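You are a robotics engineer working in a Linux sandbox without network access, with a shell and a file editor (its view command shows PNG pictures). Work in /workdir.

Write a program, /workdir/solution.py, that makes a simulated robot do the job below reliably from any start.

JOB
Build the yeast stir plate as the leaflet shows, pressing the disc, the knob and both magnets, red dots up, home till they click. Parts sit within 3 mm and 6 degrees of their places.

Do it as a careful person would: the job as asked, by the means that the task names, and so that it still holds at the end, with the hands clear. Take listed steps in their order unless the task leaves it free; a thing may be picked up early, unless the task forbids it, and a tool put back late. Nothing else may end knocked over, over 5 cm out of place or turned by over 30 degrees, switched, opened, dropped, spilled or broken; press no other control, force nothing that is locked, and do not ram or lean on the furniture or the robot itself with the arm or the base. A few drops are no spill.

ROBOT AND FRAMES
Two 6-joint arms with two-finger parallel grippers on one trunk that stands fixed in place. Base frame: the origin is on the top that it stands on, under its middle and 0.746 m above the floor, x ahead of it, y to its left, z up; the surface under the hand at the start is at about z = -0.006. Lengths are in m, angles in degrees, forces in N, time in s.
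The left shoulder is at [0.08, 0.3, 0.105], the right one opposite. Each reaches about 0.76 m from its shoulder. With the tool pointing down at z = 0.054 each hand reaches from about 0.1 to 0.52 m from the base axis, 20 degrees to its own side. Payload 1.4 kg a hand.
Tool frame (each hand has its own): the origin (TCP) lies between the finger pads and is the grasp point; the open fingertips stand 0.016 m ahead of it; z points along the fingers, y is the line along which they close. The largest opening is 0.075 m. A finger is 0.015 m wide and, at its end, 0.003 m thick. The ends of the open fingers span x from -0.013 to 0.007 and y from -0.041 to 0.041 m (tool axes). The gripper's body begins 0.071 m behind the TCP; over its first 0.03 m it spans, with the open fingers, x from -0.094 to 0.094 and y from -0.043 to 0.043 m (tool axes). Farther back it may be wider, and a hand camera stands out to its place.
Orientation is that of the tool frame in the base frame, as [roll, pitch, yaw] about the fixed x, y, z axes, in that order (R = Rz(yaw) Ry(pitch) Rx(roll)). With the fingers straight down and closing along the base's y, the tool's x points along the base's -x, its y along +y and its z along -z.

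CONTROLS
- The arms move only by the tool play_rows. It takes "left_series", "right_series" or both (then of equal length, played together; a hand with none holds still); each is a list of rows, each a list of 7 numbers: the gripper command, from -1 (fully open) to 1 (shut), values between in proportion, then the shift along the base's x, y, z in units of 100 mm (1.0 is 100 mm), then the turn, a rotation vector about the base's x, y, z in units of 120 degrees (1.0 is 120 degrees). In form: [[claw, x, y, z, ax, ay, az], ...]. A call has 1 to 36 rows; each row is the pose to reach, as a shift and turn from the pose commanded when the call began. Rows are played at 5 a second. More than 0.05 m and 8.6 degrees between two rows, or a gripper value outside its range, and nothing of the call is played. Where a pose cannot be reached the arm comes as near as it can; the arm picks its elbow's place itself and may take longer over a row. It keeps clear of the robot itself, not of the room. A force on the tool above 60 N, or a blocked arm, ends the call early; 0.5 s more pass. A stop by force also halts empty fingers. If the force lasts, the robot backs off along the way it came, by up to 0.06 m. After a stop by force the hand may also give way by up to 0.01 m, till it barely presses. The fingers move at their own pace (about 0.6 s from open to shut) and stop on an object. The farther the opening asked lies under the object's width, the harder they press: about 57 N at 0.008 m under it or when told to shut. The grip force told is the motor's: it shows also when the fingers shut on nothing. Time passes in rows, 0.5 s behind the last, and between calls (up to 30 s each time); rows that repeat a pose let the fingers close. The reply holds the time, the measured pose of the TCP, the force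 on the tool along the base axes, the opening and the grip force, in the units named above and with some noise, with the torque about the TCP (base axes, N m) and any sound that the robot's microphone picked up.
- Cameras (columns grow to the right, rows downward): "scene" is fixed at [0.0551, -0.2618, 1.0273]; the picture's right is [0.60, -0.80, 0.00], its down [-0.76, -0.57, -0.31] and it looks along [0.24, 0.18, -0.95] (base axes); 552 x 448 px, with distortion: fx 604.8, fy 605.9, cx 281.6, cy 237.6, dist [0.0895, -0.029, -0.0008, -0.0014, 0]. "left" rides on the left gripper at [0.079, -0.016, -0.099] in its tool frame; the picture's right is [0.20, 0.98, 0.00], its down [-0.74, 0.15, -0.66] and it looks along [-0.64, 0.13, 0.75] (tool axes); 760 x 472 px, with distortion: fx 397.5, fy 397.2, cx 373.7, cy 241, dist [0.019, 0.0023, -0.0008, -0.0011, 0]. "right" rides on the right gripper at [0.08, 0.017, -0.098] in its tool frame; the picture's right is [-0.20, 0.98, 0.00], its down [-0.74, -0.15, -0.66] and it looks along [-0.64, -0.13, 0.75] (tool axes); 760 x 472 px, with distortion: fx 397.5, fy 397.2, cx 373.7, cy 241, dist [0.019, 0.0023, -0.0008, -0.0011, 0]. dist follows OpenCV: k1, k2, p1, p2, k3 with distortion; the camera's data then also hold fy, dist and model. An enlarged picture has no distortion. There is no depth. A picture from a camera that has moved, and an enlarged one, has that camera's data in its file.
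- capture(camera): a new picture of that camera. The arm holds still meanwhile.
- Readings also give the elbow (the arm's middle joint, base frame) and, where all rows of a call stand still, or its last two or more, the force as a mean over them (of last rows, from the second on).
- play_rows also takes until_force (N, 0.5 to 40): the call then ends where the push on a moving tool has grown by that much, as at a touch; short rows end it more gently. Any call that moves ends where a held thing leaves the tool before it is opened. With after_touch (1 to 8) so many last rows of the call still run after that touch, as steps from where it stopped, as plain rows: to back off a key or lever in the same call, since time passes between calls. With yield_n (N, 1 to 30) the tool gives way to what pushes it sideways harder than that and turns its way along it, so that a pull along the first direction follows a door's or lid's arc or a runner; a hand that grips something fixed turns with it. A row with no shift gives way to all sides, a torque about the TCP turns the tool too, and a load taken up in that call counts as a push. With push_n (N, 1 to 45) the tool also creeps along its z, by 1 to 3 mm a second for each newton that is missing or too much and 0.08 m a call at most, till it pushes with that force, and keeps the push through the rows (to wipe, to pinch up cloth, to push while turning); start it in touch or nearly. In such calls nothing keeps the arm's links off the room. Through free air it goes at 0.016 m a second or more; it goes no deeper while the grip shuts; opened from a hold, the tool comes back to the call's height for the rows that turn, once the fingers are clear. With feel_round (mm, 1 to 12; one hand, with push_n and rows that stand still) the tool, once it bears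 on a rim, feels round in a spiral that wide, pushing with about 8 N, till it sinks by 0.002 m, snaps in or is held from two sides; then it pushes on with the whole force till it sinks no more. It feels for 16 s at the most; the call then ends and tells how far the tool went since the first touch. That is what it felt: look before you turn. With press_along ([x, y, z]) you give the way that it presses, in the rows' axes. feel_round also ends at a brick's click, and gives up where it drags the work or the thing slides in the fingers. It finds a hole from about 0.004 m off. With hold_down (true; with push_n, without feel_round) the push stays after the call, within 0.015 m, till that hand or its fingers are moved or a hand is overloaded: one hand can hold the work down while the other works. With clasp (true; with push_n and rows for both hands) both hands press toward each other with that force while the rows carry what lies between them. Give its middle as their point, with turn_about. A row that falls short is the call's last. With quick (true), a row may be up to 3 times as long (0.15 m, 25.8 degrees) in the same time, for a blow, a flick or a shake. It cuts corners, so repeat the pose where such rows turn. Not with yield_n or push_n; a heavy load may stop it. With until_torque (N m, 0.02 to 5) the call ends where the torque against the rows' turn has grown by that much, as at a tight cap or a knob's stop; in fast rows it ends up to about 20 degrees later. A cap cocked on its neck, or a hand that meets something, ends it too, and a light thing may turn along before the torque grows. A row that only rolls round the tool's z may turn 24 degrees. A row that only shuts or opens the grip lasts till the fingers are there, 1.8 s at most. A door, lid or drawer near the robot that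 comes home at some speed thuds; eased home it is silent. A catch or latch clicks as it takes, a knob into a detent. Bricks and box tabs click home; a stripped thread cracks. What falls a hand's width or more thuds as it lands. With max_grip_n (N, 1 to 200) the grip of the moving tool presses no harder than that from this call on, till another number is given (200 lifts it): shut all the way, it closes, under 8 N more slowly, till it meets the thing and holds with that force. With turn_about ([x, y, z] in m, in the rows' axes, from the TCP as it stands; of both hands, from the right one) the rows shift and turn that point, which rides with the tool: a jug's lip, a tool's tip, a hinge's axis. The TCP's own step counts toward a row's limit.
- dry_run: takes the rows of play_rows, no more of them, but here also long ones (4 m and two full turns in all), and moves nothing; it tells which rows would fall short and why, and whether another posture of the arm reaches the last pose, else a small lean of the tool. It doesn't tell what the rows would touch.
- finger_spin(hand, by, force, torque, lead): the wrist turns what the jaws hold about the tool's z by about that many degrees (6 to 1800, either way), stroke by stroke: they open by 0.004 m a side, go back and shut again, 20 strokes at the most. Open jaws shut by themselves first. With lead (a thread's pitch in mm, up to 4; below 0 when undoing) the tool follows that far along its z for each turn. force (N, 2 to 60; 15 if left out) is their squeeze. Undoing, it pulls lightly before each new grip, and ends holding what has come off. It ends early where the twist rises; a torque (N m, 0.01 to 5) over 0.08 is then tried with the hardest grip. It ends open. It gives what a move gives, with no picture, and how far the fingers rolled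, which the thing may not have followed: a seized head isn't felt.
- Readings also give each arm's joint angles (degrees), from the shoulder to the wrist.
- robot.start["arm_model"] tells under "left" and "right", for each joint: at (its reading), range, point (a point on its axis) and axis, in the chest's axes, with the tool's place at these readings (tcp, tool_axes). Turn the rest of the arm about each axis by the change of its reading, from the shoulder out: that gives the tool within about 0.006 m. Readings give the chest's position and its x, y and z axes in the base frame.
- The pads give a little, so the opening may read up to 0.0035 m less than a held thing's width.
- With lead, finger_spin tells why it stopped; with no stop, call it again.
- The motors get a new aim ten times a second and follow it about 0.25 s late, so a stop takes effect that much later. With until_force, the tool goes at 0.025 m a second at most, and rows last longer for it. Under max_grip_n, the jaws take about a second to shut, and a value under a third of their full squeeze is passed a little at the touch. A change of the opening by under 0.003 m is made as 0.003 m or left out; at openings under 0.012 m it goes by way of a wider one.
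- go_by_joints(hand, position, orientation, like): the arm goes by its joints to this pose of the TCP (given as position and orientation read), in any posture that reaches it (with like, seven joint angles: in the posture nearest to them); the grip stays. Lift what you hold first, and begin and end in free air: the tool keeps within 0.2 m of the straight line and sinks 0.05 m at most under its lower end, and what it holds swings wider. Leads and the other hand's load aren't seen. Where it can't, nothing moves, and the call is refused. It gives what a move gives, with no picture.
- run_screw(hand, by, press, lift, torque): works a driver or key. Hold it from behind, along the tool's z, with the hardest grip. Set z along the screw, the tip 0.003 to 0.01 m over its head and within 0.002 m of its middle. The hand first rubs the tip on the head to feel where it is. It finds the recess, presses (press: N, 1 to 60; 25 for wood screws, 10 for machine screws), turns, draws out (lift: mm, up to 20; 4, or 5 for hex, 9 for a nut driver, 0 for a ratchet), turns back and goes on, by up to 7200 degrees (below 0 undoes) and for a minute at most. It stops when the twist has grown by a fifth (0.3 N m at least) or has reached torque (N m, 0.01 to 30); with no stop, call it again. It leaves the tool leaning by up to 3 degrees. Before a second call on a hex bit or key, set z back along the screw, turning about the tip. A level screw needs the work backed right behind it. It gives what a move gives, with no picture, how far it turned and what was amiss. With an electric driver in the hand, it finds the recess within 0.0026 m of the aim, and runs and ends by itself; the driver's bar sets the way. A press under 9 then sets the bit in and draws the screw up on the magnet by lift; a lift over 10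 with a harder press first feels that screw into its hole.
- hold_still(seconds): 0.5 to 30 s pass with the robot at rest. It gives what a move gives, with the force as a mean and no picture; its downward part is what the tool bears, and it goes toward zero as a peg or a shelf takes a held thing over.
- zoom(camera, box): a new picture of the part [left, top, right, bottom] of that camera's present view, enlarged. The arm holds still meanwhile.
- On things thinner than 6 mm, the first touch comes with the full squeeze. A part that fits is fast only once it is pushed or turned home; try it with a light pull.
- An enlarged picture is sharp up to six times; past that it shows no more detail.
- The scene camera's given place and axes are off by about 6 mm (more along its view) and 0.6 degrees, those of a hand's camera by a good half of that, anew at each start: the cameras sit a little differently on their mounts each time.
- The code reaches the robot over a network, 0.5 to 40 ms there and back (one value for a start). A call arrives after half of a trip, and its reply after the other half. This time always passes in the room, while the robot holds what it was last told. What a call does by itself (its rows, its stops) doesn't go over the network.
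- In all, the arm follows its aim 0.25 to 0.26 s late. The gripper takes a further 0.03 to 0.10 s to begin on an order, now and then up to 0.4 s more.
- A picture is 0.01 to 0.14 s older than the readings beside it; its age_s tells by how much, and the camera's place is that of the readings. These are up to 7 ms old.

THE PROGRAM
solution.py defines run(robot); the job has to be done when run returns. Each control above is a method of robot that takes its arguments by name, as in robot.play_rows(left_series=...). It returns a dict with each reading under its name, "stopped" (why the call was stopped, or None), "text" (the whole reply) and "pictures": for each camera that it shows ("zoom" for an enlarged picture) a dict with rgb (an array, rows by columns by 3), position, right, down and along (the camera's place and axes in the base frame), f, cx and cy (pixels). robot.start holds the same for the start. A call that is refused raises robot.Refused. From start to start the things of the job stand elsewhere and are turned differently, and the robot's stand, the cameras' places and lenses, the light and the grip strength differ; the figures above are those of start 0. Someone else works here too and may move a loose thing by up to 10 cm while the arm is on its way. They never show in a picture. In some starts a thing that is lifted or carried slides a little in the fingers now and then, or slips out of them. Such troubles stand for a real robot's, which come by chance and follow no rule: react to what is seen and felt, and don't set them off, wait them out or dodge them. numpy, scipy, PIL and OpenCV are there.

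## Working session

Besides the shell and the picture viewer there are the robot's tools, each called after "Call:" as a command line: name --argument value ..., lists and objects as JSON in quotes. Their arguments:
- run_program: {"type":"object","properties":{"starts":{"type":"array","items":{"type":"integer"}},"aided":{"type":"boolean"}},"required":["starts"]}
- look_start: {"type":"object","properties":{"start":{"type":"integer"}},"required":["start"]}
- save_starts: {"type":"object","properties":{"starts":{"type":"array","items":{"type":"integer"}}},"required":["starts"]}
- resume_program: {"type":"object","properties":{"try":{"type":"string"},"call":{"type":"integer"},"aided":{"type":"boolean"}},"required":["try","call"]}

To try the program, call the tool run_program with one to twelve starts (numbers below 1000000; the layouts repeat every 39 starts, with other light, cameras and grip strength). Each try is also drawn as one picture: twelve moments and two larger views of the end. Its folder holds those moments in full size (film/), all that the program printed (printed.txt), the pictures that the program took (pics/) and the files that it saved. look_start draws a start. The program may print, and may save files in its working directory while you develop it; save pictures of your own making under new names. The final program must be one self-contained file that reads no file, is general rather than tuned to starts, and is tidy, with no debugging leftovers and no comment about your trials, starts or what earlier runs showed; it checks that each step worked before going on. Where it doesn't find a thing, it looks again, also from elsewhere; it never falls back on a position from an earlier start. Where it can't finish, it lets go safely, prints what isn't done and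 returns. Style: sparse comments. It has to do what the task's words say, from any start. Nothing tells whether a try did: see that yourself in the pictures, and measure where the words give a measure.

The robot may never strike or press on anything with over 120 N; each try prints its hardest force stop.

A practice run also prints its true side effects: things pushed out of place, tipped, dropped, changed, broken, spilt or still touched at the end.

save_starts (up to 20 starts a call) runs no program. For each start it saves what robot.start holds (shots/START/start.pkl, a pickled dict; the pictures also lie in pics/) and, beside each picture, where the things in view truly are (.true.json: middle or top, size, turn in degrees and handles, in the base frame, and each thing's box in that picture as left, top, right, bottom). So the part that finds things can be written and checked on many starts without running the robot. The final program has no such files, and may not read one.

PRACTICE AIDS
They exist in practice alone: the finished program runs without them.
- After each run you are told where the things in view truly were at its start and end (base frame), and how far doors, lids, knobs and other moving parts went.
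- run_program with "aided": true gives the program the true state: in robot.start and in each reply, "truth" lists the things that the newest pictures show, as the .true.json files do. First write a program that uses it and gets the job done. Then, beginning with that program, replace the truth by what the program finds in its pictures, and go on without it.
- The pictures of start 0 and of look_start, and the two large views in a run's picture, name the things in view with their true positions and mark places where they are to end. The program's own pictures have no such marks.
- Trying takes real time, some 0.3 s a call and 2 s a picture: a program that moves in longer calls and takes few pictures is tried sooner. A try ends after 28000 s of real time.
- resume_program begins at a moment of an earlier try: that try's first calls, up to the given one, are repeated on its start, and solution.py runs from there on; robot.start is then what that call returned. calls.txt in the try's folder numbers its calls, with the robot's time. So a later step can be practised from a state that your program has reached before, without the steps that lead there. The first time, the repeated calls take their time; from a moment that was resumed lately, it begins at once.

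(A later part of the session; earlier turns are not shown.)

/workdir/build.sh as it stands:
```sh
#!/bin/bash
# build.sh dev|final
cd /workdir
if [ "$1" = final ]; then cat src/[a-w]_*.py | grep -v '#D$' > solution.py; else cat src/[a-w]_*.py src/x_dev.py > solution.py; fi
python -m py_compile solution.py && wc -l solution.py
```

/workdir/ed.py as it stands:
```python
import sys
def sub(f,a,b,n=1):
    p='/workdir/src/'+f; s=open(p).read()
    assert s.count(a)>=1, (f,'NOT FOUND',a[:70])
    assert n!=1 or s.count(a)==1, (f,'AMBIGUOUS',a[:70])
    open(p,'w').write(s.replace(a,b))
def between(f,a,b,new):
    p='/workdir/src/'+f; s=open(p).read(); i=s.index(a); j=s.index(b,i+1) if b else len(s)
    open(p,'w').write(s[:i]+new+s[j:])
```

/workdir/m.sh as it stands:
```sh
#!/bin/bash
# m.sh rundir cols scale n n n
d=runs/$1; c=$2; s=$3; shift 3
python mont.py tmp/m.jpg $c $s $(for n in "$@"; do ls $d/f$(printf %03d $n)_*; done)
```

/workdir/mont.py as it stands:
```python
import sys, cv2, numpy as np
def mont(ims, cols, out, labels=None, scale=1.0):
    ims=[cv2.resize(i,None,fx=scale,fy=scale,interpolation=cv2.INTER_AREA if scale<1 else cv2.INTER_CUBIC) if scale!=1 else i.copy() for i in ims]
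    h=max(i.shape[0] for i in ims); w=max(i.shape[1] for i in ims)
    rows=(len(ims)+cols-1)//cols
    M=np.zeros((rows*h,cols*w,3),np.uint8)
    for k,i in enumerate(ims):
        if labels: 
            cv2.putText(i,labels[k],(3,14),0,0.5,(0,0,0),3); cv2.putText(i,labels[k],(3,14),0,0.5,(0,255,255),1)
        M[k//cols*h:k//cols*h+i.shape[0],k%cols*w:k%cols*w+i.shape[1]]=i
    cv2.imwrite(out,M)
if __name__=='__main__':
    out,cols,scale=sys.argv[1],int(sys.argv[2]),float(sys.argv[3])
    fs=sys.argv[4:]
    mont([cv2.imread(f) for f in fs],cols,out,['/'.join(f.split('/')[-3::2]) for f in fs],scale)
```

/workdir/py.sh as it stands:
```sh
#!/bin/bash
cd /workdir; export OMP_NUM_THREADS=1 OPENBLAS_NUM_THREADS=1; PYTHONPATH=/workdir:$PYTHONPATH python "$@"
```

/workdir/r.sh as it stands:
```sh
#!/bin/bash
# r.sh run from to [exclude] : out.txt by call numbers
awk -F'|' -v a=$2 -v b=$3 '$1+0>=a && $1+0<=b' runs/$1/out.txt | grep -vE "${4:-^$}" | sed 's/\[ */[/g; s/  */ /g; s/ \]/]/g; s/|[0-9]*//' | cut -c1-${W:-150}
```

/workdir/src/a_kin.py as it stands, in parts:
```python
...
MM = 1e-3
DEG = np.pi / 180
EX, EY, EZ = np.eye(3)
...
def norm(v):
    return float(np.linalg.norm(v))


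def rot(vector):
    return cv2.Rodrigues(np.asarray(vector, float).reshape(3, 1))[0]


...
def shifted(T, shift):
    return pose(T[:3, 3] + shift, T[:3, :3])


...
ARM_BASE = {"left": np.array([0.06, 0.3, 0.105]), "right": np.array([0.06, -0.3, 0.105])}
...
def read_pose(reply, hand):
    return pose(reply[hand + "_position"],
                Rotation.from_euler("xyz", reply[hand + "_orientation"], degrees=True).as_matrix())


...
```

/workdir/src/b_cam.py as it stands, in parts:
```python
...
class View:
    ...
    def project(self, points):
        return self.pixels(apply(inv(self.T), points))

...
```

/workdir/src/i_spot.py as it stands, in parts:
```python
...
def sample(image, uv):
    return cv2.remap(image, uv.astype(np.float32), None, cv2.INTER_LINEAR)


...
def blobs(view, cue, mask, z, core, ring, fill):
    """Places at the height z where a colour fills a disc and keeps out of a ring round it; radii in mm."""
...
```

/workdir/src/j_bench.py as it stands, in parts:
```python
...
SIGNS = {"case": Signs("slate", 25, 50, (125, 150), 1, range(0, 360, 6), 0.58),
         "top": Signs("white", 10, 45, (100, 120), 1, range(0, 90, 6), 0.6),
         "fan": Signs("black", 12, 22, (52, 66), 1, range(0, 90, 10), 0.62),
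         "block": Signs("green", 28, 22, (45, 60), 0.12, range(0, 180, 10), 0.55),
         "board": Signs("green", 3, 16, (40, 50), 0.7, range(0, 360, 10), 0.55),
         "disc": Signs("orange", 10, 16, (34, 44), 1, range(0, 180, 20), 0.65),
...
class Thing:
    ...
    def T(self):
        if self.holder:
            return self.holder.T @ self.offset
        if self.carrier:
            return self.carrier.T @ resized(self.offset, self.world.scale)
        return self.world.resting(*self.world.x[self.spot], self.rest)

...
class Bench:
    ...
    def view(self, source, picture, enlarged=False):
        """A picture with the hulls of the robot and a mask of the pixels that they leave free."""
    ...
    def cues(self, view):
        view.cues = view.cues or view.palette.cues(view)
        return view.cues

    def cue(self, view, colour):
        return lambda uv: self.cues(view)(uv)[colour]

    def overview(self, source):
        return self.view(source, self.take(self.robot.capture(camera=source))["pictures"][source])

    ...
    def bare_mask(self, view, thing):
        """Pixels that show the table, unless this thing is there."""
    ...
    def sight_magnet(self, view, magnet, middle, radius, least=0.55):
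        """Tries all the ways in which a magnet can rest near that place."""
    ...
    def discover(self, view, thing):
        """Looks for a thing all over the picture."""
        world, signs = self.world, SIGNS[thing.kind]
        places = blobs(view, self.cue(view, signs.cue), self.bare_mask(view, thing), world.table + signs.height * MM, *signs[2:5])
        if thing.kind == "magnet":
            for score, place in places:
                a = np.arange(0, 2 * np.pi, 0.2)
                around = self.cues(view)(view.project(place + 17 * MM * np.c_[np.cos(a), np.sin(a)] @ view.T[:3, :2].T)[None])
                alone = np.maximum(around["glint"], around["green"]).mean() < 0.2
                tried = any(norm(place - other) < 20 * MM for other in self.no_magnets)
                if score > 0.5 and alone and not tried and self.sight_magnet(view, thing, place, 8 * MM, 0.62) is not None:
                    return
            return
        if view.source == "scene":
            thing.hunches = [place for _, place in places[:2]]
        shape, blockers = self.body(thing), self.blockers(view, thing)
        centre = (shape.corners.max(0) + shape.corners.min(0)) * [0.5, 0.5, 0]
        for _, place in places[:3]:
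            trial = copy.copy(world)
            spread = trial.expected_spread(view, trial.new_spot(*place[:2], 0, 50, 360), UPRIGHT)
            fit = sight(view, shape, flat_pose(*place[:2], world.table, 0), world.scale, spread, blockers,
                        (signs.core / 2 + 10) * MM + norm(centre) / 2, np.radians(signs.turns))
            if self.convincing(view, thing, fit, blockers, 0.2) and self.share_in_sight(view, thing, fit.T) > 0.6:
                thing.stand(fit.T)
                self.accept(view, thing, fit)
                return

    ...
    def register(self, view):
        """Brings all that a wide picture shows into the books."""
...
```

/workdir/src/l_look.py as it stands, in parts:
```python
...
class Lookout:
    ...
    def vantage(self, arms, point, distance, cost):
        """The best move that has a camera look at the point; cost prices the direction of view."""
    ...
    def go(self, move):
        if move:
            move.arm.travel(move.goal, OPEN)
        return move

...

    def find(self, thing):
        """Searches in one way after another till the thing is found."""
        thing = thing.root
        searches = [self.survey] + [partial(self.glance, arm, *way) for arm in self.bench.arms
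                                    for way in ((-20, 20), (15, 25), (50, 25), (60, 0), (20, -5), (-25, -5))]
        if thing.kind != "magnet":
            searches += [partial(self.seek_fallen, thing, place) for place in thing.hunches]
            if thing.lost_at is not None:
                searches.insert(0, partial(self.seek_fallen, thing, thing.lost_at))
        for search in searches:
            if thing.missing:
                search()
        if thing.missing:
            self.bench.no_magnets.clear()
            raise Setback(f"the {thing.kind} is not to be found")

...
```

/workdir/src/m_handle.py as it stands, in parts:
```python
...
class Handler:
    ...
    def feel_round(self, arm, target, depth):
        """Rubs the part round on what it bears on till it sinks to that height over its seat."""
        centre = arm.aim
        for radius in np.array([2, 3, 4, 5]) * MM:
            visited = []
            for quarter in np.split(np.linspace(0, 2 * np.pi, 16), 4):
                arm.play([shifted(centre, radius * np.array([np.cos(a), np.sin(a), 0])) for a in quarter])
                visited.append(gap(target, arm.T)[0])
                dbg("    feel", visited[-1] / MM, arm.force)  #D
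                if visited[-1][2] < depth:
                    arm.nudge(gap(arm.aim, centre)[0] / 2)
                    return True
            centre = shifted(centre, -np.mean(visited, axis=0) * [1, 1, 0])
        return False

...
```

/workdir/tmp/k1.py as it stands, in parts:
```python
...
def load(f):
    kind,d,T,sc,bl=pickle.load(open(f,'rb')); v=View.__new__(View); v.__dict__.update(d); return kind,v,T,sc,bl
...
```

View /workdir/tmp/m.jpg

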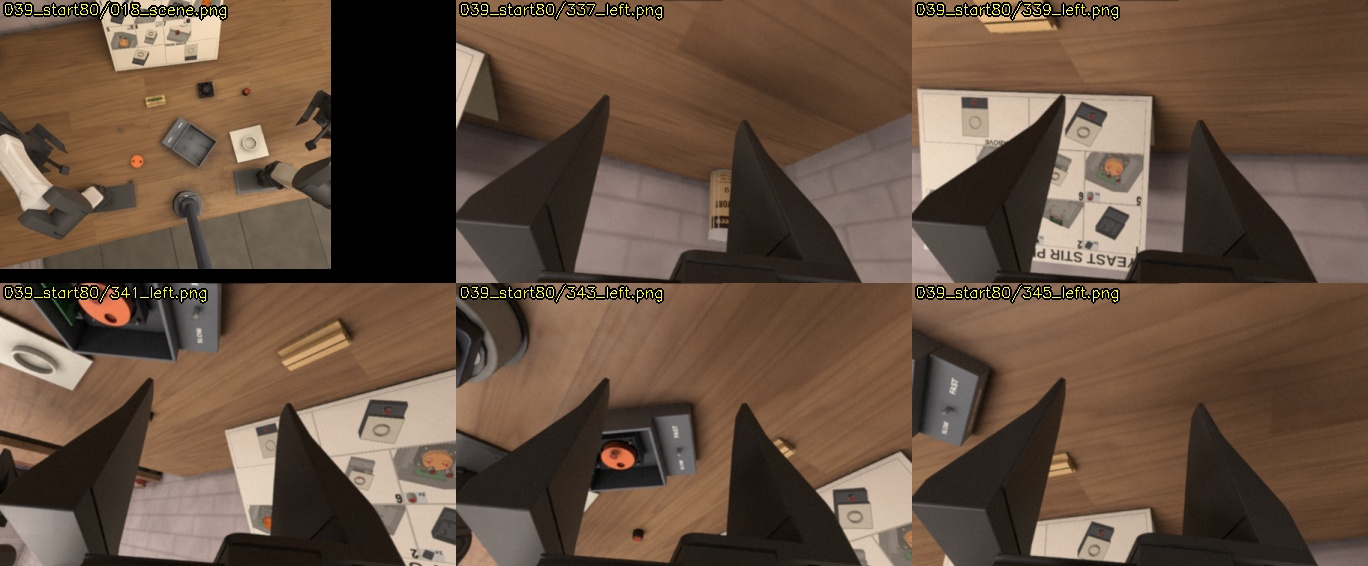

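```bash
cd /workdir && cat > tmp/v1.py <<'EOF'
import json,glob,cv2,numpy as np
out=[]
for f in sorted(glob.glob('runs/039_start80/pics/*_zoom.json')):
    j=json.load(open(f))
    if j['position'][2]<0.8: continue
    p=np.array([0.112,0.2,0.003])-j['position']
    z=p@j['along']; u=j['cx']+j['f']*(p@j['right'])/z; v=j['cy']+j['f']*(p@j['down'])/z
    im=cv2.imread(f[:-4]+'png')
    if 60<u<im.shape[1]-60 and 60<v<im.shape[0]-60:
        c=cv2.getRectSubPix(im,(260,260),(u,v)); cv2.putText(c,f[-13:-10],(3,15),0,0.5,(0,255,255)); out.append(c)
print(len(out))
cv2.imwrite('tmp/m.jpg',np.hstack(out[:2]+out[-3:]))
EOF
python tmp/v1.py; cat src/f_room.py | sed -n 1,107p
```

```text
0


# --------------------------------------------------------------- clearance

ROOMY = 30 * MM
FINGER_SECTIONS = np.array([(16.4, -6, 2.5), (10, -13, 4), (-2, -25, 7), (-17, -42, 16), (-24, -50, 20), (-40, -88, 27)])


def box_corners(x0, x1, y0, y1, z0, z1):
    return np.array([(x, y, z) for x in (x0, x1) for y in (y0, y1) for z in (z0, z1)], float)


def post_corners(x, y, radius, top):
    a = np.arange(10) * np.pi / 5
    return np.array([(x + radius * np.cos(b), y + radius * np.sin(b), z) for b in a for z in (-0.02, top)])


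def finger_balls():
    """Balls (x, y, z, radius) over one finger's skin, with y from its inner face."""
    balls = []
    for z in (16.4, 13.5, 10.5, 7.5, 4.5, 1.5, -2, -5.5, -9, -13, -17, -21, -25, -30, -35, -40):
        back, thick = (np.interp(-z, -FINGER_SECTIONS[:, 0], FINGER_SECTIONS[:, k]) for k in (1, 2))
        radius = (16.4 - z) / 20
        for x in np.linspace(back, 7, 5):
            balls.append((x, thick * (0.5 if x == back else 1), z, radius))
        balls += [(back, 0, z, radius), (7, 0, z, radius)]
    return np.array(balls) * MM


FINGER_BALLS = finger_balls()
PALM_BALLS = np.array([(x, y, -58, 22) for x in (-74, -42, -10) for y in (-30, 0, 30)]
                      + [(-44, 0, z, 36) for z in (-95, -130)]) * MM


def hand_balls(hand, opening):
    """Balls that cover the gripper and its camera, in the tool's frame."""
    finger = FINGER_BALLS + [0, opening / 2, 0, 0]
    side = 18 if hand == "right" else -18
    camera = [(87, side, -107, 19)] + [(x, side / 2, -116, 13) for x in (5, 25, 45, 65)]
    return np.vstack([finger, finger * [1, -1, 1, 1], PALM_BALLS, np.array(camera) * MM])


def link_balls(hand, q):
    """Balls that cover the upper arm (the first six), the forearm and the wrist, in the base frame."""
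    _, (_, shoulder, elbow, knuckle, wrist, _), axes = chain(hand, q)
    crook = elbow + 0.06 * rot(-axes[2] * (np.pi / 2 - FOREARM_BEND)) @ unit(knuckle - elbow)
    balls = [(*(shoulder + t * (elbow - shoulder)), 0.042) for t in np.linspace(0, 1, 6)]
    balls += [(*(crook + t * (knuckle - crook)), 0.045) for t in np.linspace(0, 1, 6)]
    return np.array(balls + [(*wrist, 0.04), (*(wrist - 0.05 * axes[4]), 0.04)])


def moved_balls(T, balls):
    return np.column_stack([apply(T, balls[:, :3]), balls[:, 3]])


def hand_hulls(T, opening):
    """Corners of convex pieces round the fingers and the palm, to tell what they hide."""
    hulls = [box_corners(-90, 9, -50, 50, -90, -42) * MM]
    for a in (-1, 1):
        for sections in (FINGER_SECTIONS[:3], FINGER_SECTIONS[2:5], FINGER_SECTIONS[4:]):
            hulls.append([(x * MM, a * (opening / 2 + y * MM), z * MM) for z, back, thick in sections
                          for x, y in ((back, 0), (7, 0), (7, thick), (back / 2, thick))])
        hulls.append(box_corners(-0.088, 0.008, a * opening / 2, a * (opening / 2 + 0.03), -0.075, -0.04))
    return [apply(T, corners) for corners in hulls]


def arm_hulls(hand, q, opening):
    """Corners of convex pieces round a whole arm."""
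    T = chain(hand, q)[0]
    links, gripper = link_balls(hand, q), moved_balls(T, hand_balls(hand, opening))
    spikes = np.vstack([np.eye(3), -np.eye(3), unit(box_corners(-1, 1, -1, 1, -1, 1))]) * 1.15
    groups = [links[[0, 5]], links[[5, 6]], links[[6, 11]], links[11:], gripper[-7:-5], gripper[-5:]]
    return [(g[:, None, :3] + g[:, None, 3:] * spikes).reshape(-1, 3) for g in groups] \
        + [np.vstack([gripper[:-16, :3], apply(T, box_corners(-0.092, 0.008, -0.065, 0.065, -0.08, -0.04))])]


class Obstacle:
    """Convex solids to keep a margin from."""

    def __init__(self, corners, margin, solids=None):
        self.solids = solids or [hull_planes(corners)]
        self.planes = np.concatenate(self.solids)
        self.first = np.cumsum([0] + [len(s) for s in self.solids[:-1]])
        self.corners, self.margin = corners, margin
        self.middle, self.half = (corners.max(0) + corners.min(0)) / 2, np.ptp(corners, axis=0) / 2

    def clearance(self, balls, least=ROOMY):
        near = balls[(np.abs(balls[:, :3] - self.middle) - self.half).max(1) - balls[:, 3] < least + self.margin]
        if not len(near):
            return least
        heights = np.maximum.reduceat(near[:, :3] @ self.planes[:, :3].T + self.planes[:, 3], self.first, axis=1)
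        return min(float((heights.min(1) - near[:, 3]).min()) - self.margin, least)


def clearance(obstacles, balls, least=ROOMY):
    for obstacle in obstacles:
        least = obstacle.clearance(balls, least)
    return least


def stand_obstacles(T):
    """The arms' feet and the camera's pole."""
    pieces = [(post_corners(0, 0, 0.053, 0.06), 5), (post_corners(0, 0, 0.04, 0.6), 18)]
    for x, y, _ in ARM_BASE.values():
        plates = [box_corners(x - a, x + a, y - b, y + b, -0.02, z) for a, b, z in ((0.045, 0.11, 0), (0.036, 0.1, 0.012))]
        pieces += [(np.vstack(plates), 1), (post_corners(x, y, 0.05, 0.15), 15)]
    return [Obstacle(apply(T, corners), margin * MM) for corners, margin in pieces]Traceback (most recent call last):
  File "/workdir/tmp/v1.py", line 12, in <module>
    cv2.imwrite('tmp/m.jpg',np.hstack(out[:2]+out[-3:]))
                            ~~~~~~~~~^^^^^^^^^^^^^^^^^^
    return _nx.concatenate(arrs, 1, dtype=dtype, casting=casting)
           ~~~~~~~~~~~~~~~^^^^^^^^^^^^^^^^^^^^^^^^^^^^^^^^^^^^^^^
ValueError: need at least one array to concatenate
```

View /workdir/tmp/m.jpg

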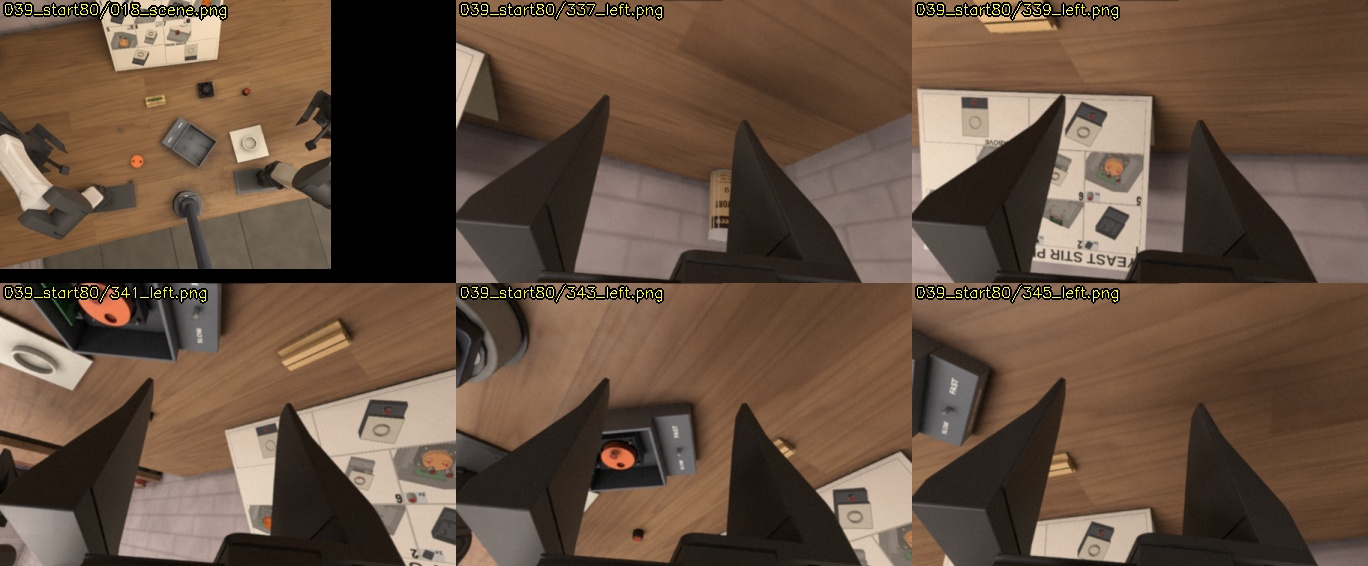

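```bash
cd /workdir && ls runs/039_start80/pics | head -30 | tr '\n' ' '; cat runs/039_start80/pics/008_zoom.json | tr -d ' \n' | cut -c1-600; grep -n "ARM_BASE" src/a_kin.py; ./m.sh 039_start80 3 1 176 177 180
```

```text
000_left.json 000_left.png 000_right.json 000_right.png 000_scene.json 000_scene.png 004_scene.json 004_scene.png 008_zoom.json 008_zoom.png 009_zoom.json 009_zoom.png 010_zoom.json 010_zoom.png 011_zoom.json 011_zoom.png 012_zoom.json 012_zoom.png 013_zoom.json 013_zoom.png 014_zoom.json 014_zoom.png 015_zoom.json 015_zoom.png 016_zoom.json 016_zoom.png 017_scene.json 017_scene.png 018_scene.json 018_scene.png {"position":[0.1083,0.0572,0.9866],"right":[-0.1219,-0.9925,0.0],"down":[-0.9825,0.1207,-0.1418],"along":[0.1407,-0.0173,-0.9899],"f":1275.5,"cx":801.2,"cy":677.7,"age_s":0.08}
100:ARM_BASE = {"left": np.array([0.06, 0.3, 0.105]), "right": np.array([0.06, -0.3, 0.105])}
123:    shoulder = ARM_BASE[hand] + SHOULDER * out
130:    points = np.array([ARM_BASE[hand], shoulder, elbow, knuckle, wrist, wrist])
138:    w = T[:3, 3] - R @ WRIST_TO_TCP - ARM_BASE[hand]
```

View /workdir/tmp/m.jpg

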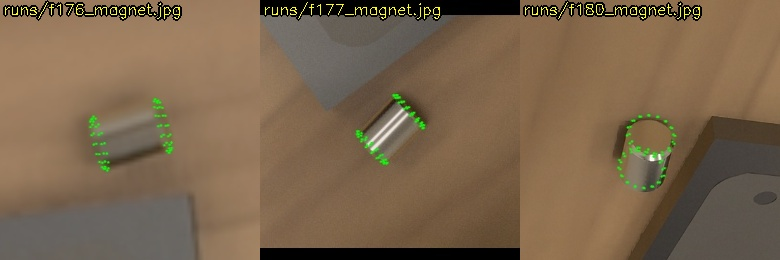

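```bash
cd /workdir && cat > tmp/e1.py <<'EOF'
from ed import *
sub('j_bench.py','''        world, signs = self.world, SIGNS[thing.kind]
        places = blobs(view, self.cue(view, signs.cue), self.bare_mask(view, thing), world.table + signs.height * MM, *signs[2:5])
        if thing.kind == "magnet":
            for score, place in places:
                a = np.arange(0, 2 * np.pi, 0.2)
                around = self.cues(view)(view.project(place + 17 * MM * np.c_[np.cos(a), np.sin(a)] @ view.T[:3, :2].T)[None])
                alone = np.maximum(around["glint"], around["green"]).mean() < 0.2
                tried = any(norm(place - other) < 20 * MM for other in self.no_magnets)
                if score > 0.5 and alone and not tried and self.sight_magnet(view, thing, place, 8 * MM, 0.62) is not None:
                    return
            return
''','''        world, signs, mask = self.world, SIGNS[thing.kind], self.bare_mask(view, thing)
        places = blobs(view, self.cue(view, signs.cue), mask, world.table + signs.height * MM, *signs[2:5])
        if thing.kind == "magnet":
            a, lenience = np.arange(0, 2 * np.pi, 0.2), 0.1 * min(thing.setbacks, 2)
            for score, place in places:
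                ring = view.project(place + 17 * MM * np.c_[np.cos(a), np.sin(a)] @ view.T[:3, :2].T)[None]
                around = self.cues(view)(ring)
                crowding = np.mean(np.maximum(around["glint"], around["green"]) * (0.4 + 0.6 * sample(mask, ring)))
                tried = any(norm(place - other) < 20 * MM for other in self.no_magnets)
                if score > 0.5 - lenience and crowding < 0.2 + lenience and not tried \\
                        and self.sight_magnet(view, thing, place, 8 * MM, 0.62) is not None:
                    return
            return
''')
sub('l_look.py','''    def find(self, thing):''','''    def peer(self, point):
        move = self.go(self.vantage([arm for arm in self.bench.arms if not arm.load], point, 0.28, lambda ray: 3 * ray[2]))
        if move:
            self.bench.register(self.bench.overview(move.arm.hand))

    def find(self, thing):''')
sub('l_look.py','''        if thing.kind != "magnet":
            searches +=''','''        searches += [partial(self.peer, base * [1, 1, 0] + 0.16 * rot(EZ * bearing * DEG) @ EX)
                     for base in ARM_BASE.values() for bearing in (-60, 0, 60)]
        if thing.kind != "magnet":
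            searches +=''')
EOF
./py.sh tmp/e1.py; W=130 ./r.sh 039_start57 365 512 "arrived|^[0-9]* register|state" | awk '{ if ($2=="low" && n++%2) next; print }' | head -120
```

```text
365 magnet f125 [0.27 -0.05] k 36 0.79 rival 0.59 lying 0.64 up 0.79
365 fit f126 magnet 0.29 n22 [0.3 0.96 -0.4] [-0.01 -0. 5.44]
365 fit f127 magnet 0.94 n125 [-1.94 -0.4 0.91] [0.26 -0.1 0.]
365 fit f128 magnet 0.94 n125 [-1.47 0. 0.95] [0.25 -0.1 0.]
365 FIT magnet left 1.177 -0.0
368 magnet f129 [0.26 -0.05] k 36 0.94 rival 0.35 lying 0.44 up 0.94
368 fit f130 magnet 0.94 n124 [-0.68 0.23 1.51] [-0.14 0.16 0.]
368 fit f131 magnet 0.93 n122 [-0.44 -1.72 1.63] [-0.1 0.18 -0.]
368 pick magnet [-0.38 -1.62 1.11] [0. 0. 0.01]
371 magnet f132 [0.26 -0.05] k 36 0.94 rival 0.36 lying 0.43 up 0.94
371 fit f133 magnet 0.95 n127 [-0.93 0.23 1.53] [-0.19 0.19 -0.]
371 fit f134 magnet 0.95 n127 [-0.23 -0.82 1.61] [-0.17 0.18 -0.]
371 pick magnet [-0.22 -1.66 1.02] [0. 0. -0.07]
377 width 11.1 12.562 [-0.24 0.94 1.21]
378 held f135 magnet 0.96 n75 [-0.5 0.25 0.64] [-0.15 -0.14 0.01]
382 held f136 magnet 0.95 n73 [0.19 -0.28 0.58] [0.04 -0.45 0.04]
383 fit f137 case 0.65 n574 1.0
387 held f138 magnet 0.96 n71 [-0.07 0.41 -0.19] [0.02 0.26 -0.05]
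387 fit f139 case 0.75 n421 [0.37 0.91 0.47]
387 line [-0.16 1.12 -9.26] [-0.19 0.43 -0.04]
387 TRUTH magnet(-14.0,-0.6 z34.4 yaw16 tilt0) magnet(14.8,-1.3 z43.9 yaw-56 tilt0)
391 held f140 magnet 0.94 n70 [0.08 -0.01 -0.06] [0.09 -0.07 -0.01]
391 fit f141 case 0.76 n417 [-0.24 0.45 -0.2]
391 line [-0.05 0.38 -8.75] [-0.41 0.1 0.02]
391 TRUTH magnet(-14.0,-0.6 z34.4 yaw16 tilt0) magnet(14.8,-1.3 z43.9 yaw-56 tilt1)
392 low [0.06 -0.48 8.75] 1.08 [-1.1 -0.5 -1.]
394 low [0.56 -0.76 7.83] 2.324 [-0.5 0. 0.6]
396 low [-0. 0.69 4.95] 1.604 [-0.4 0.4 -0.4]
398 low [0.31 0.13 4.54] 3.349 [0.1 0.1 1.7]
400 low [0.12 -0.36 4.41] 5.382 [0.8 -0.3 4.8]
401 lowered [0.21 -0.16 4.31] [1.7 -1.6 4.3]
402 feel [0.67 0.92 4.4] [0.9 -1.8 3.8]
403 feel [-0.19 -0.47 4.39] [-0.4 0.4 3.5]
404 feel [-0.03 -1.24 4.13] [-1.9 1.6 3.2]
405 feel [0.82 0.35 4.14] [-1.7 0.8 3.1]
406 feel [0.78 0.84 4.49] [3. -2.8 4.1]
407 feel [-0.17 -0.55 4.3] [2. -0.5 2.9]
408 feel [-0.42 -1.33 4.11] [-1.8 1.5 2.2]
409 feel [0.92 0.66 4.34] [-2.5 0.6 3.4]
410 feel [0.57 1.23 4.3] [0.9 -2.5 2.9]
411 feel [-0.31 0.04 4.35] [1.1 -0.1 3.7]
412 feel [-0.31 -1.32 4.04] [-2.6 1. 0.8]
413 feel [0.74 0.46 4.26] [-1.1 -1.5 3.9]
414 feel [0.87 1.23 4.19] [0.6 -2.7 4.2]
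415 feel [-0.98 -0.75 4.54] [0.6 1. 1.9]
416 feel [-0.61 -1.51 4.11] [-1.3 2. 2.3]
417 feel [0.93 0.54 4.07] [-1.7 -1.5 4.8]
430 held f142 magnet 0.96 n74 [0.04 -0.08 -0.09] [0.27 0.1 0.02]
430 fit f143 case 0.71 n397 [0.08 -0.41 0.37]
430 line [0.01 -0.31 -8.98] [0.17 0.48 -0.12]
430 TRUTH magnet(-14.0,-0.6 z34.4 yaw16 tilt0) magnet(16.6,-0.7 z43.9 yaw-56 tilt0)
431 low [0.16 1. 7.88] 0.0 [-2.6 1. -2.2]
433 low [0.27 0.23 5.86] 0.139 [0.3 0.2 -0.8]
435 low [-0.01 -0.26 4.28] 0.723 [-0.7 0.2 1.2]
437 low [-0.1 -0.55 4.18] 2.777 [1.2 -0.1 2.4]
439 low [-0. -0.65 3.87] 4.633 [0.8 -1.2 4.6]
441 low [0.09 -0.16 3.67] 6.594 [2.2 -1.4 6.7]
441 lowered [0.09 -0.16 3.67] [2.2 -1.4 6.7]
442 feel [0.35 0.93 3.75] [1. -2.5 4.8]
443 feel [-0.52 -0.45 3.91] [0.2 -0.2 4.2]
444 feel [-0.69 -0.94 3.82] [-2. 1.4 3.5]
445 feel [0.19 0.25 3.86] [-2.5 -0.5 3.9]
446 feel [0.15 0.74 3.83] [-0.2 -2.4 5.]
447 feel [-0.72 -0.45 3.89] [0.7 -0.2 2.8]
448 feel [-0.2 -0.44 3.64] [-2.3 2.2 4.1]
449 feel [0.47 0.55 3.56] [-1.9 0.2 3.9]
450 feel [0.34 0.93 3.72] [0.1 -3.2 4.6]
451 feel [-0.83 -0.55 3.77] [2. -0.6 4.4]
452 feel [-0.55 -1.51 3.64] [-1.6 2.7 3.3]
453 feel [0.5 0.46 3.58] [-2.7 -1.5 5.]
454 feel [0.11 1.4 3.83] [-1. -1.7 5.1]
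455 feel [-0.95 -0.46 3.66] [1.4 -0.1 2.6]
456 feel [-0.45 -1.32 3.56] [-2.2 2.2 3.3]
457 feel [0.6 0.65 3.69] [-3.1 -0.3 5.4]
463 held f144 magnet 0.96 n72 [-0.13 0.19 -0.23] [0.04 0.3 -0.]
463 fit f145 case 0.71 n408 [0.43 0.83 -0.1]
463 line [0.01 1.03 -9.69] [0. 0.13 -0.01]
463 TRUTH magnet(-14.0,-0.6 z34.4 yaw16 tilt0) magnet(15.7,-1.0 z44.9 yaw-57 tilt1)
469 held f146 magnet 0.93 n68 [-0.02 0.13 -0.08] [0.07 0.02 -0.01]
469 fit f147 case 0.71 n400 [0.2 -0.12 -0.04]
469 line [0.34 0.16 -9.07] [0.01 0.05 -0.01]
469 TRUTH magnet(-14.0,-0.6 z34.4 yaw16 tilt0) magnet(15.7,-1.0 z44.9 yaw-57 tilt1)
471 low [-0.62 -0.95 7.86] 0.949 [4.9 -2.8 0.8]
473 low [-0.26 0.05 6.16] 1.408 [0. -0.2 0.6]
475 low [-0.08 0.13 3.98] 1.394 [-0.4 0.5 1.2]
477 low [0.32 0.35 3.87] 3.441 [0.8 0.1 2.3]
479 low [0.42 0.26 3.76] 5.492 [0.7 -0.8 4.]
480 lowered [0.38 0.86 3.82] [3.8 -3.7 5.4]
481 feel [0.38 1.06 3.81] [0. -0.3 4.1]
482 feel [0. -0.03 3.69] [0.7 0.2 4.1]
483 feel [0.03 -0.41 3.6] [-1.7 2. 3.1]
484 feel [0.5 0.78 3.52] [-1.8 0.6 2.7]
485 feel [0.58 1.17 3.61] [0.4 -1.7 5.3]
486 feel [-0.4 -0.11 3.46] [1.2 -1. 4.2]
487 feel [-0.14 -0.79 3.8] [-2.4 1. 2.7]
488 feel [0.72 0.7 3.43] [-1. 0.9 4.]
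489 feel [0.59 1.09 3.59] [-0.4 -2. 4.8]
490 feel [-0.28 -0.29 3.66] [0.1 -0.2 3.3]
491 feel [-0.5 -1.28 3.43] [-2.4 2.7 2.3]
492 feel [0.84 0.6 3.25] [-1.8 -0.8 4.]
493 feel [0.66 1.46 3.69] [0.5 -2.4 3.9]
494 feel [-0.79 -0.6 3.73] [1. -0.5 2.2]
495 feel [-0.39 -1.26 3.32] [-2.8 1.8 2.7]
496 feel [0.73 0.79 3.45] [-1. -1.9 5.6]
497 SETBACK the magnet does not go in
509 register scene
509 fit f148 case 0.72 n892 1.0
509 fit f149 top 0.97 n311 1.0
509 fit f150 block 0.89 n212 0.0
509 fit f151 knob 0.88 n130 1.0
509 FIT magnet left 1.354 0.041
511 held f152 magnet 0.97 n72 [-0.07 -0.24 -0.] [-0.06 0.1 0.06]
512 fit f153 case 0.73 n703 1.0
```

```bash
cd /workdir && W=130 ./r.sh 039_start57 512 549 "arrived|^[0-9]* register|state"; cat > tmp/st.py <<'EOF'
import glob,re,sys,collections
import numpy as np
res=collections.defaultdict(list)
for f in sorted(sum((glob.glob(f'runs/{r}_start*/out.txt') for r in sys.argv[1:]),[])):
    kind=None
    for l in open(f):
        w=l.split()
        if len(w)<3: continue
        if w[1]=='FIT': kind=w[2]; seq=[]
        elif w[1] in('CARRY','DRAG'): kind=None
        elif kind and w[1]=='lowered':
            v=[float(x) for x in re.findall(r'-?\d+\.\d*',l.split('lowered')[1])]; seq.append('%.1f'%v[2])
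        elif kind and w[1]=='feel':
            if seq and not seq[-1].endswith('f'): seq[-1]+='f'
        elif kind and w[1]=='SEATED':
            res[kind].append('>'.join(seq)); kind=None
for k,v in res.items(): print(k,' '.join(v))
EOF
python tmp/st.py 037 039
```

```text
512 fit f153 case 0.73 n703 1.0
528 held f154 magnet 0.97 n76 [-0.01 -0.2 0.01] [-0.06 -0.07 0.04]
528 fit f155 case 0.75 n336 [-0.05 -0.39 0.92]
528 line [0.21 -0.31 -8.28] [-0.08 -0.05 -0.14]
528 TRUTH magnet(-14.0,-0.6 z34.4 yaw16 tilt0) magnet(14.4,-0.4 z43.0 yaw123 tilt0)
529 low [-0.11 0.21 8.28] 1.078 [0.4 0.1 0.1]
530 low [0. -0.46 8.05] 1.934 [4.1 -2.1 1.6]
531 low [0.85 0.63 6.93] 1.896 [-2.4 -0.3 1.1]
532 low [-0.09 -0.47 5.3] 1.342 [-3.4 0.8 -0.4]
533 low [0.01 -0.17 4.91] 2.037 [-1.3 0.2 -0.1]
534 low [0.57 -0.25 3.55] 1.749 [2.1 -1.7 1.3]
535 low [0.48 -0.64 3.45] 2.729 [3. 0.3 1.8]
536 low [0.55 -0.15 3.31] 3.67 [1.7 0. 2.9]
537 low [0.24 0.14 2.63] 4.069 [1.9 -0.1 1.]
538 low [-0.67 0.12 -1.05] 2.194 [0.8 -0.9 1.3]
539 low [-0.67 0.12 -1.15] 3.894 [1.5 -0.8 2.8]
540 low [-0.56 -0.08 -1.34] 5.498 [2.8 -0.5 4.]
541 low [-0.65 -0.37 -1.45] 7.197 [1.1 0. 4.5]
541 lowered [-0.65 -0.37 -1.45] [1.1 0. 4.5]
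542 TEXT ['heard: snap']
542 press [-0.57 0.02 -2.66] [1.4 0.2 6.7]
548 fit f156 case 0.70 n717 1.0
549 SEATED magnet [0.1 -0.04 -0.37] [-0.2 0.01 0.02] True
549 TRUTH magnet(-16.1,-0.4 z34.4 yaw16 tilt0) magnet(13.5,-0.8 z34.4 yaw122 tilt0)
549 fit f157 magnet 0.95 n102 1.0
549 dragging 11440 (array([0.67, -0.08, 0.01]), 44, 0)
549 DRAG top right 5.473 [-0.12 -0.03 0.]
board -0.2 1.8 -0.3 -0.5 -0.7 -0.7 18.8f>-1.9 0.0 0.4 0.1 0.0 0.2 -1.3 -0.9 -0.3 -0.3 -1.1 -1.9 -0.2 -0.9
fan 0.3 0.0 0.3 -0.0 -0.8 -0.1 -0.0 -0.3 -0.8 -0.1 -0.1 -0.4 0.0 -0.3 0.0 -0.4 -0.6 -0.4 0.3
disc -0.4 -1.1 -0.0 0.7 -0.3 0.2 -0.4 -0.2 -0.3 -0.3 0.3 -0.5 -0.5 0.5 -1.3 -0.9 -0.3 0.8
magnet 0.2 -0.1 0.1 -0.4 0.3 -0.3 0.4 -1.0 -0.8 -0.4 -0.8 4.0f>-1.7 -0.3 -1.1 -0.7 -0.6 -0.1 -0.4 -1.1 -1.3 4.5f>-1.0 -1.4 -1.5 -0.8 -0.7 -0.4 -0.9 -1.8 -1.4 -0.1 -1.4 -0.2 -0.4 0.0 -1.9
top 0.4 0.9 0.8 0.5 1.2 0.7 0.7 -0.4 1.1 0.4 0.9 1.4 0.7 1.1 -0.3 1.6 1.5
knob -0.0 -0.6 0.4 -0.9 0.2 -0.3 -0.8 0.2 0.2 -0.4 0.2 0.5 0.3 0.1 -0.5 0.6 0.4
```

```bash
cd /workdir && cat > tmp/e1.py <<'EOF'
from ed import *
sub('m_handle.py','''        """Rubs the part round on what it bears on till it sinks to that height over its seat."""
        centre = arm.aim
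        for radius in np.array([2, 3, 4, 5]) * MM:
            visited = []
''','''        """Rubs the part round on what it bears on, wider and then harder, till it sinks to that height over its seat."""
        centre = arm.aim
        for radius, deeper in np.array([(2, 0), (3, 0), (4, 0), (5, 0), (4, 6), (4, 6)]) * MM:
            centre, visited = shifted(centre, -deeper * EZ), []
''')
EOF
./py.sh tmp/e1.py; W=150 ./r.sh 039_start45 478 620 "arrived|^[0-9]* register|low |case|block" | awk '{ if ($2=="drag" && n++%2) next; print }'; grep -E "^(529|580|614)\|.*state" runs/039_start45/out.txt | grep -o "knob[^ ]*"
```

```text
479 SEATED top [-0.04 -0.03 -0.05] [-0. -0.07 -0.04] False
479 TRUTH top(0.8,0.5 z44.4 yaw-180 tilt0)
479 fit f160 top 0.89 n204 0.927
479 dragging 12012 (array([0.79, -0.13, 0.01]), 68, 65)
479 DRAG knob right 9.062 [-0.12 0. 0.]
481 fit f161 knob 0.90 n123 0.02
500 lowered [0.77 0.15 -7.06] [-3.8 -0.7 0.1]
501 drag [1.12 0.31 -10.84] [-1.51 -0.18 -17.2] [9.4 1.1 0.8]
503 drag [-27.32 -0.02 -12.88] [-1.51 -0.18 0.99] [5.6 0.1 -0.5]
505 drag [-51.01 -0.52 -0.48] [-1.51 -0.18 13.13] [8.9 0.2 -2.2]
507 drag [-73.88 -1.7 0.49] [-1.51 -0.18 13.47] [3.2 0.3 0.2]
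509 drag [-98.22 -0.34 0.42] [-1.51 -0.18 13.47] [4.1 -0.2 -1.3]
511 drag [-119.85 -1.13 1.01] [-1.51 -0.18 13.47] [3. -0.4 -1.7]
511 dragged [-120.62 -1.29 8.08] [3. -0.4 -1.7]
515 fit f162 knob 0.24 n32 0.0
515 fit f163 knob 0.41 n56 0.0
516 fit f164 knob 0.19 n11 0.0
516 fit f165 knob 0.38 n51 0.0
517 register right
517 fit f166 knob 0.10 n14 0.0
517 fit f167 knob 0.30 n41 0.0
517 fit f168 knob 0.76 n104 0.21
517 SETBACK the knob is not where it was
529 register scene
529 fit f171 knob 0.18 n25 0.0
529 fit f172 knob 0.32 n44 0.0
529 fit f173 knob 0.95 n132 1.0
529 dragging 12584 (array([0.79, -0.12, 0.]), 71, 50)
529 DRAG knob right 9.672 [-0.12 0.03 0.]
531 fit f174 knob 0.88 n118 0.0
551 lowered [-0.13 2.01 2.27] [13.3 1.3 -1.5]
553 drag [-10.09 1.71 -6.43] [-3.04 -1.96 -28.45] [5.1 -0.1 0.7]
555 drag [-37.63 8.16 -12.37] [-3.04 -1.96 -17.12] [11. 1.4 -0.7]
557 drag [-63.78 15.64 -3.47] [-3.04 -1.96 0.2] [5. 1.5 0.3]
559 drag [-85.24 21.91 -0.55] [-3.04 -1.96 2.93] [6.3 1.2 -2.2]
561 drag [-108.37 28.04 0.02] [-3.04 -1.96 3.31] [2.9 0.3 -0.2]
562 dragged [-118.65 27.73 -2.4] [3. -0.3 -0.8]
566 fit f175 knob 0.46 n62 0.098
566 fit f176 knob 0.42 n56 0.0
567 fit f177 knob 0.45 n61 0.076
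567 fit f178 knob 0.34 n46 0.0
568 register right
568 fit f179 knob 0.43 n58 0.003
568 fit f180 knob 0.27 n36 0.0
568 SETBACK the knob is not where it was
580 register scene
580 fit f183 knob 0.22 n31 0.0
580 fit f184 knob 0.36 n50 0.0
580 fit f185 knob 0.93 n132 1.0
580 dragging 12584 (array([0.77, -0.09, 0.]), 62, 90)
580 DRAG knob right 8.621 [-0.12 -0.03 0.]
582 fit f186 knob 0.90 n54 0.0
599 lowered [-0.43 -0.09 1.45] [-11.6 -2.8 1.8]
600 drag [0.52 0.33 -1.07] [-3.1 -1.87 -27.02] [3.8 0.8 1.1]
602 drag [-21.45 -4.76 -2.47] [-3.1 -1.87 -24.64] [4.5 1. 1.7]
604 drag [-44.23 -10.64 -1.68] [-3.1 -1.87 -21.51] [4. 1.7 1.4]
606 drag [-66.65 -16.98 -0.74] [-3.1 -1.87 -19.47] [6.9 2. -0.5]
608 drag [-88.28 -23.6 -0.45] [-3.1 -1.87 -18.53] [2.6 1. 0.2]
610 drag [-111.26 -29.13 0.48] [-3.1 -1.87 -17.84] [7.5 2.2 -1.5]
610 dragged [-110.83 -29.04 -0.97] [7.5 2.2 -1.5]
614 fit f187 knob 0.91 n87 0.406
614 transfer knob 2 25 0.26
614 CARRY knob right 3.848 [0.33 -0.06 -0.01]
616 fit f188 knob 0.93 n127 1.0
616 pick knob [2.03 0.61 0.46] [0. -0. 0.29]
619 fit f189 knob 0.93 n127 0.592
619 pick knob [0.88 0.15 -0.78] [0. -0. 0.23]
knob(-8,-6,-0)
knob(-7,-6,-0)
```

```bash
cd /workdir && ./build.sh dev
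```

```text
2790 solution.py
```

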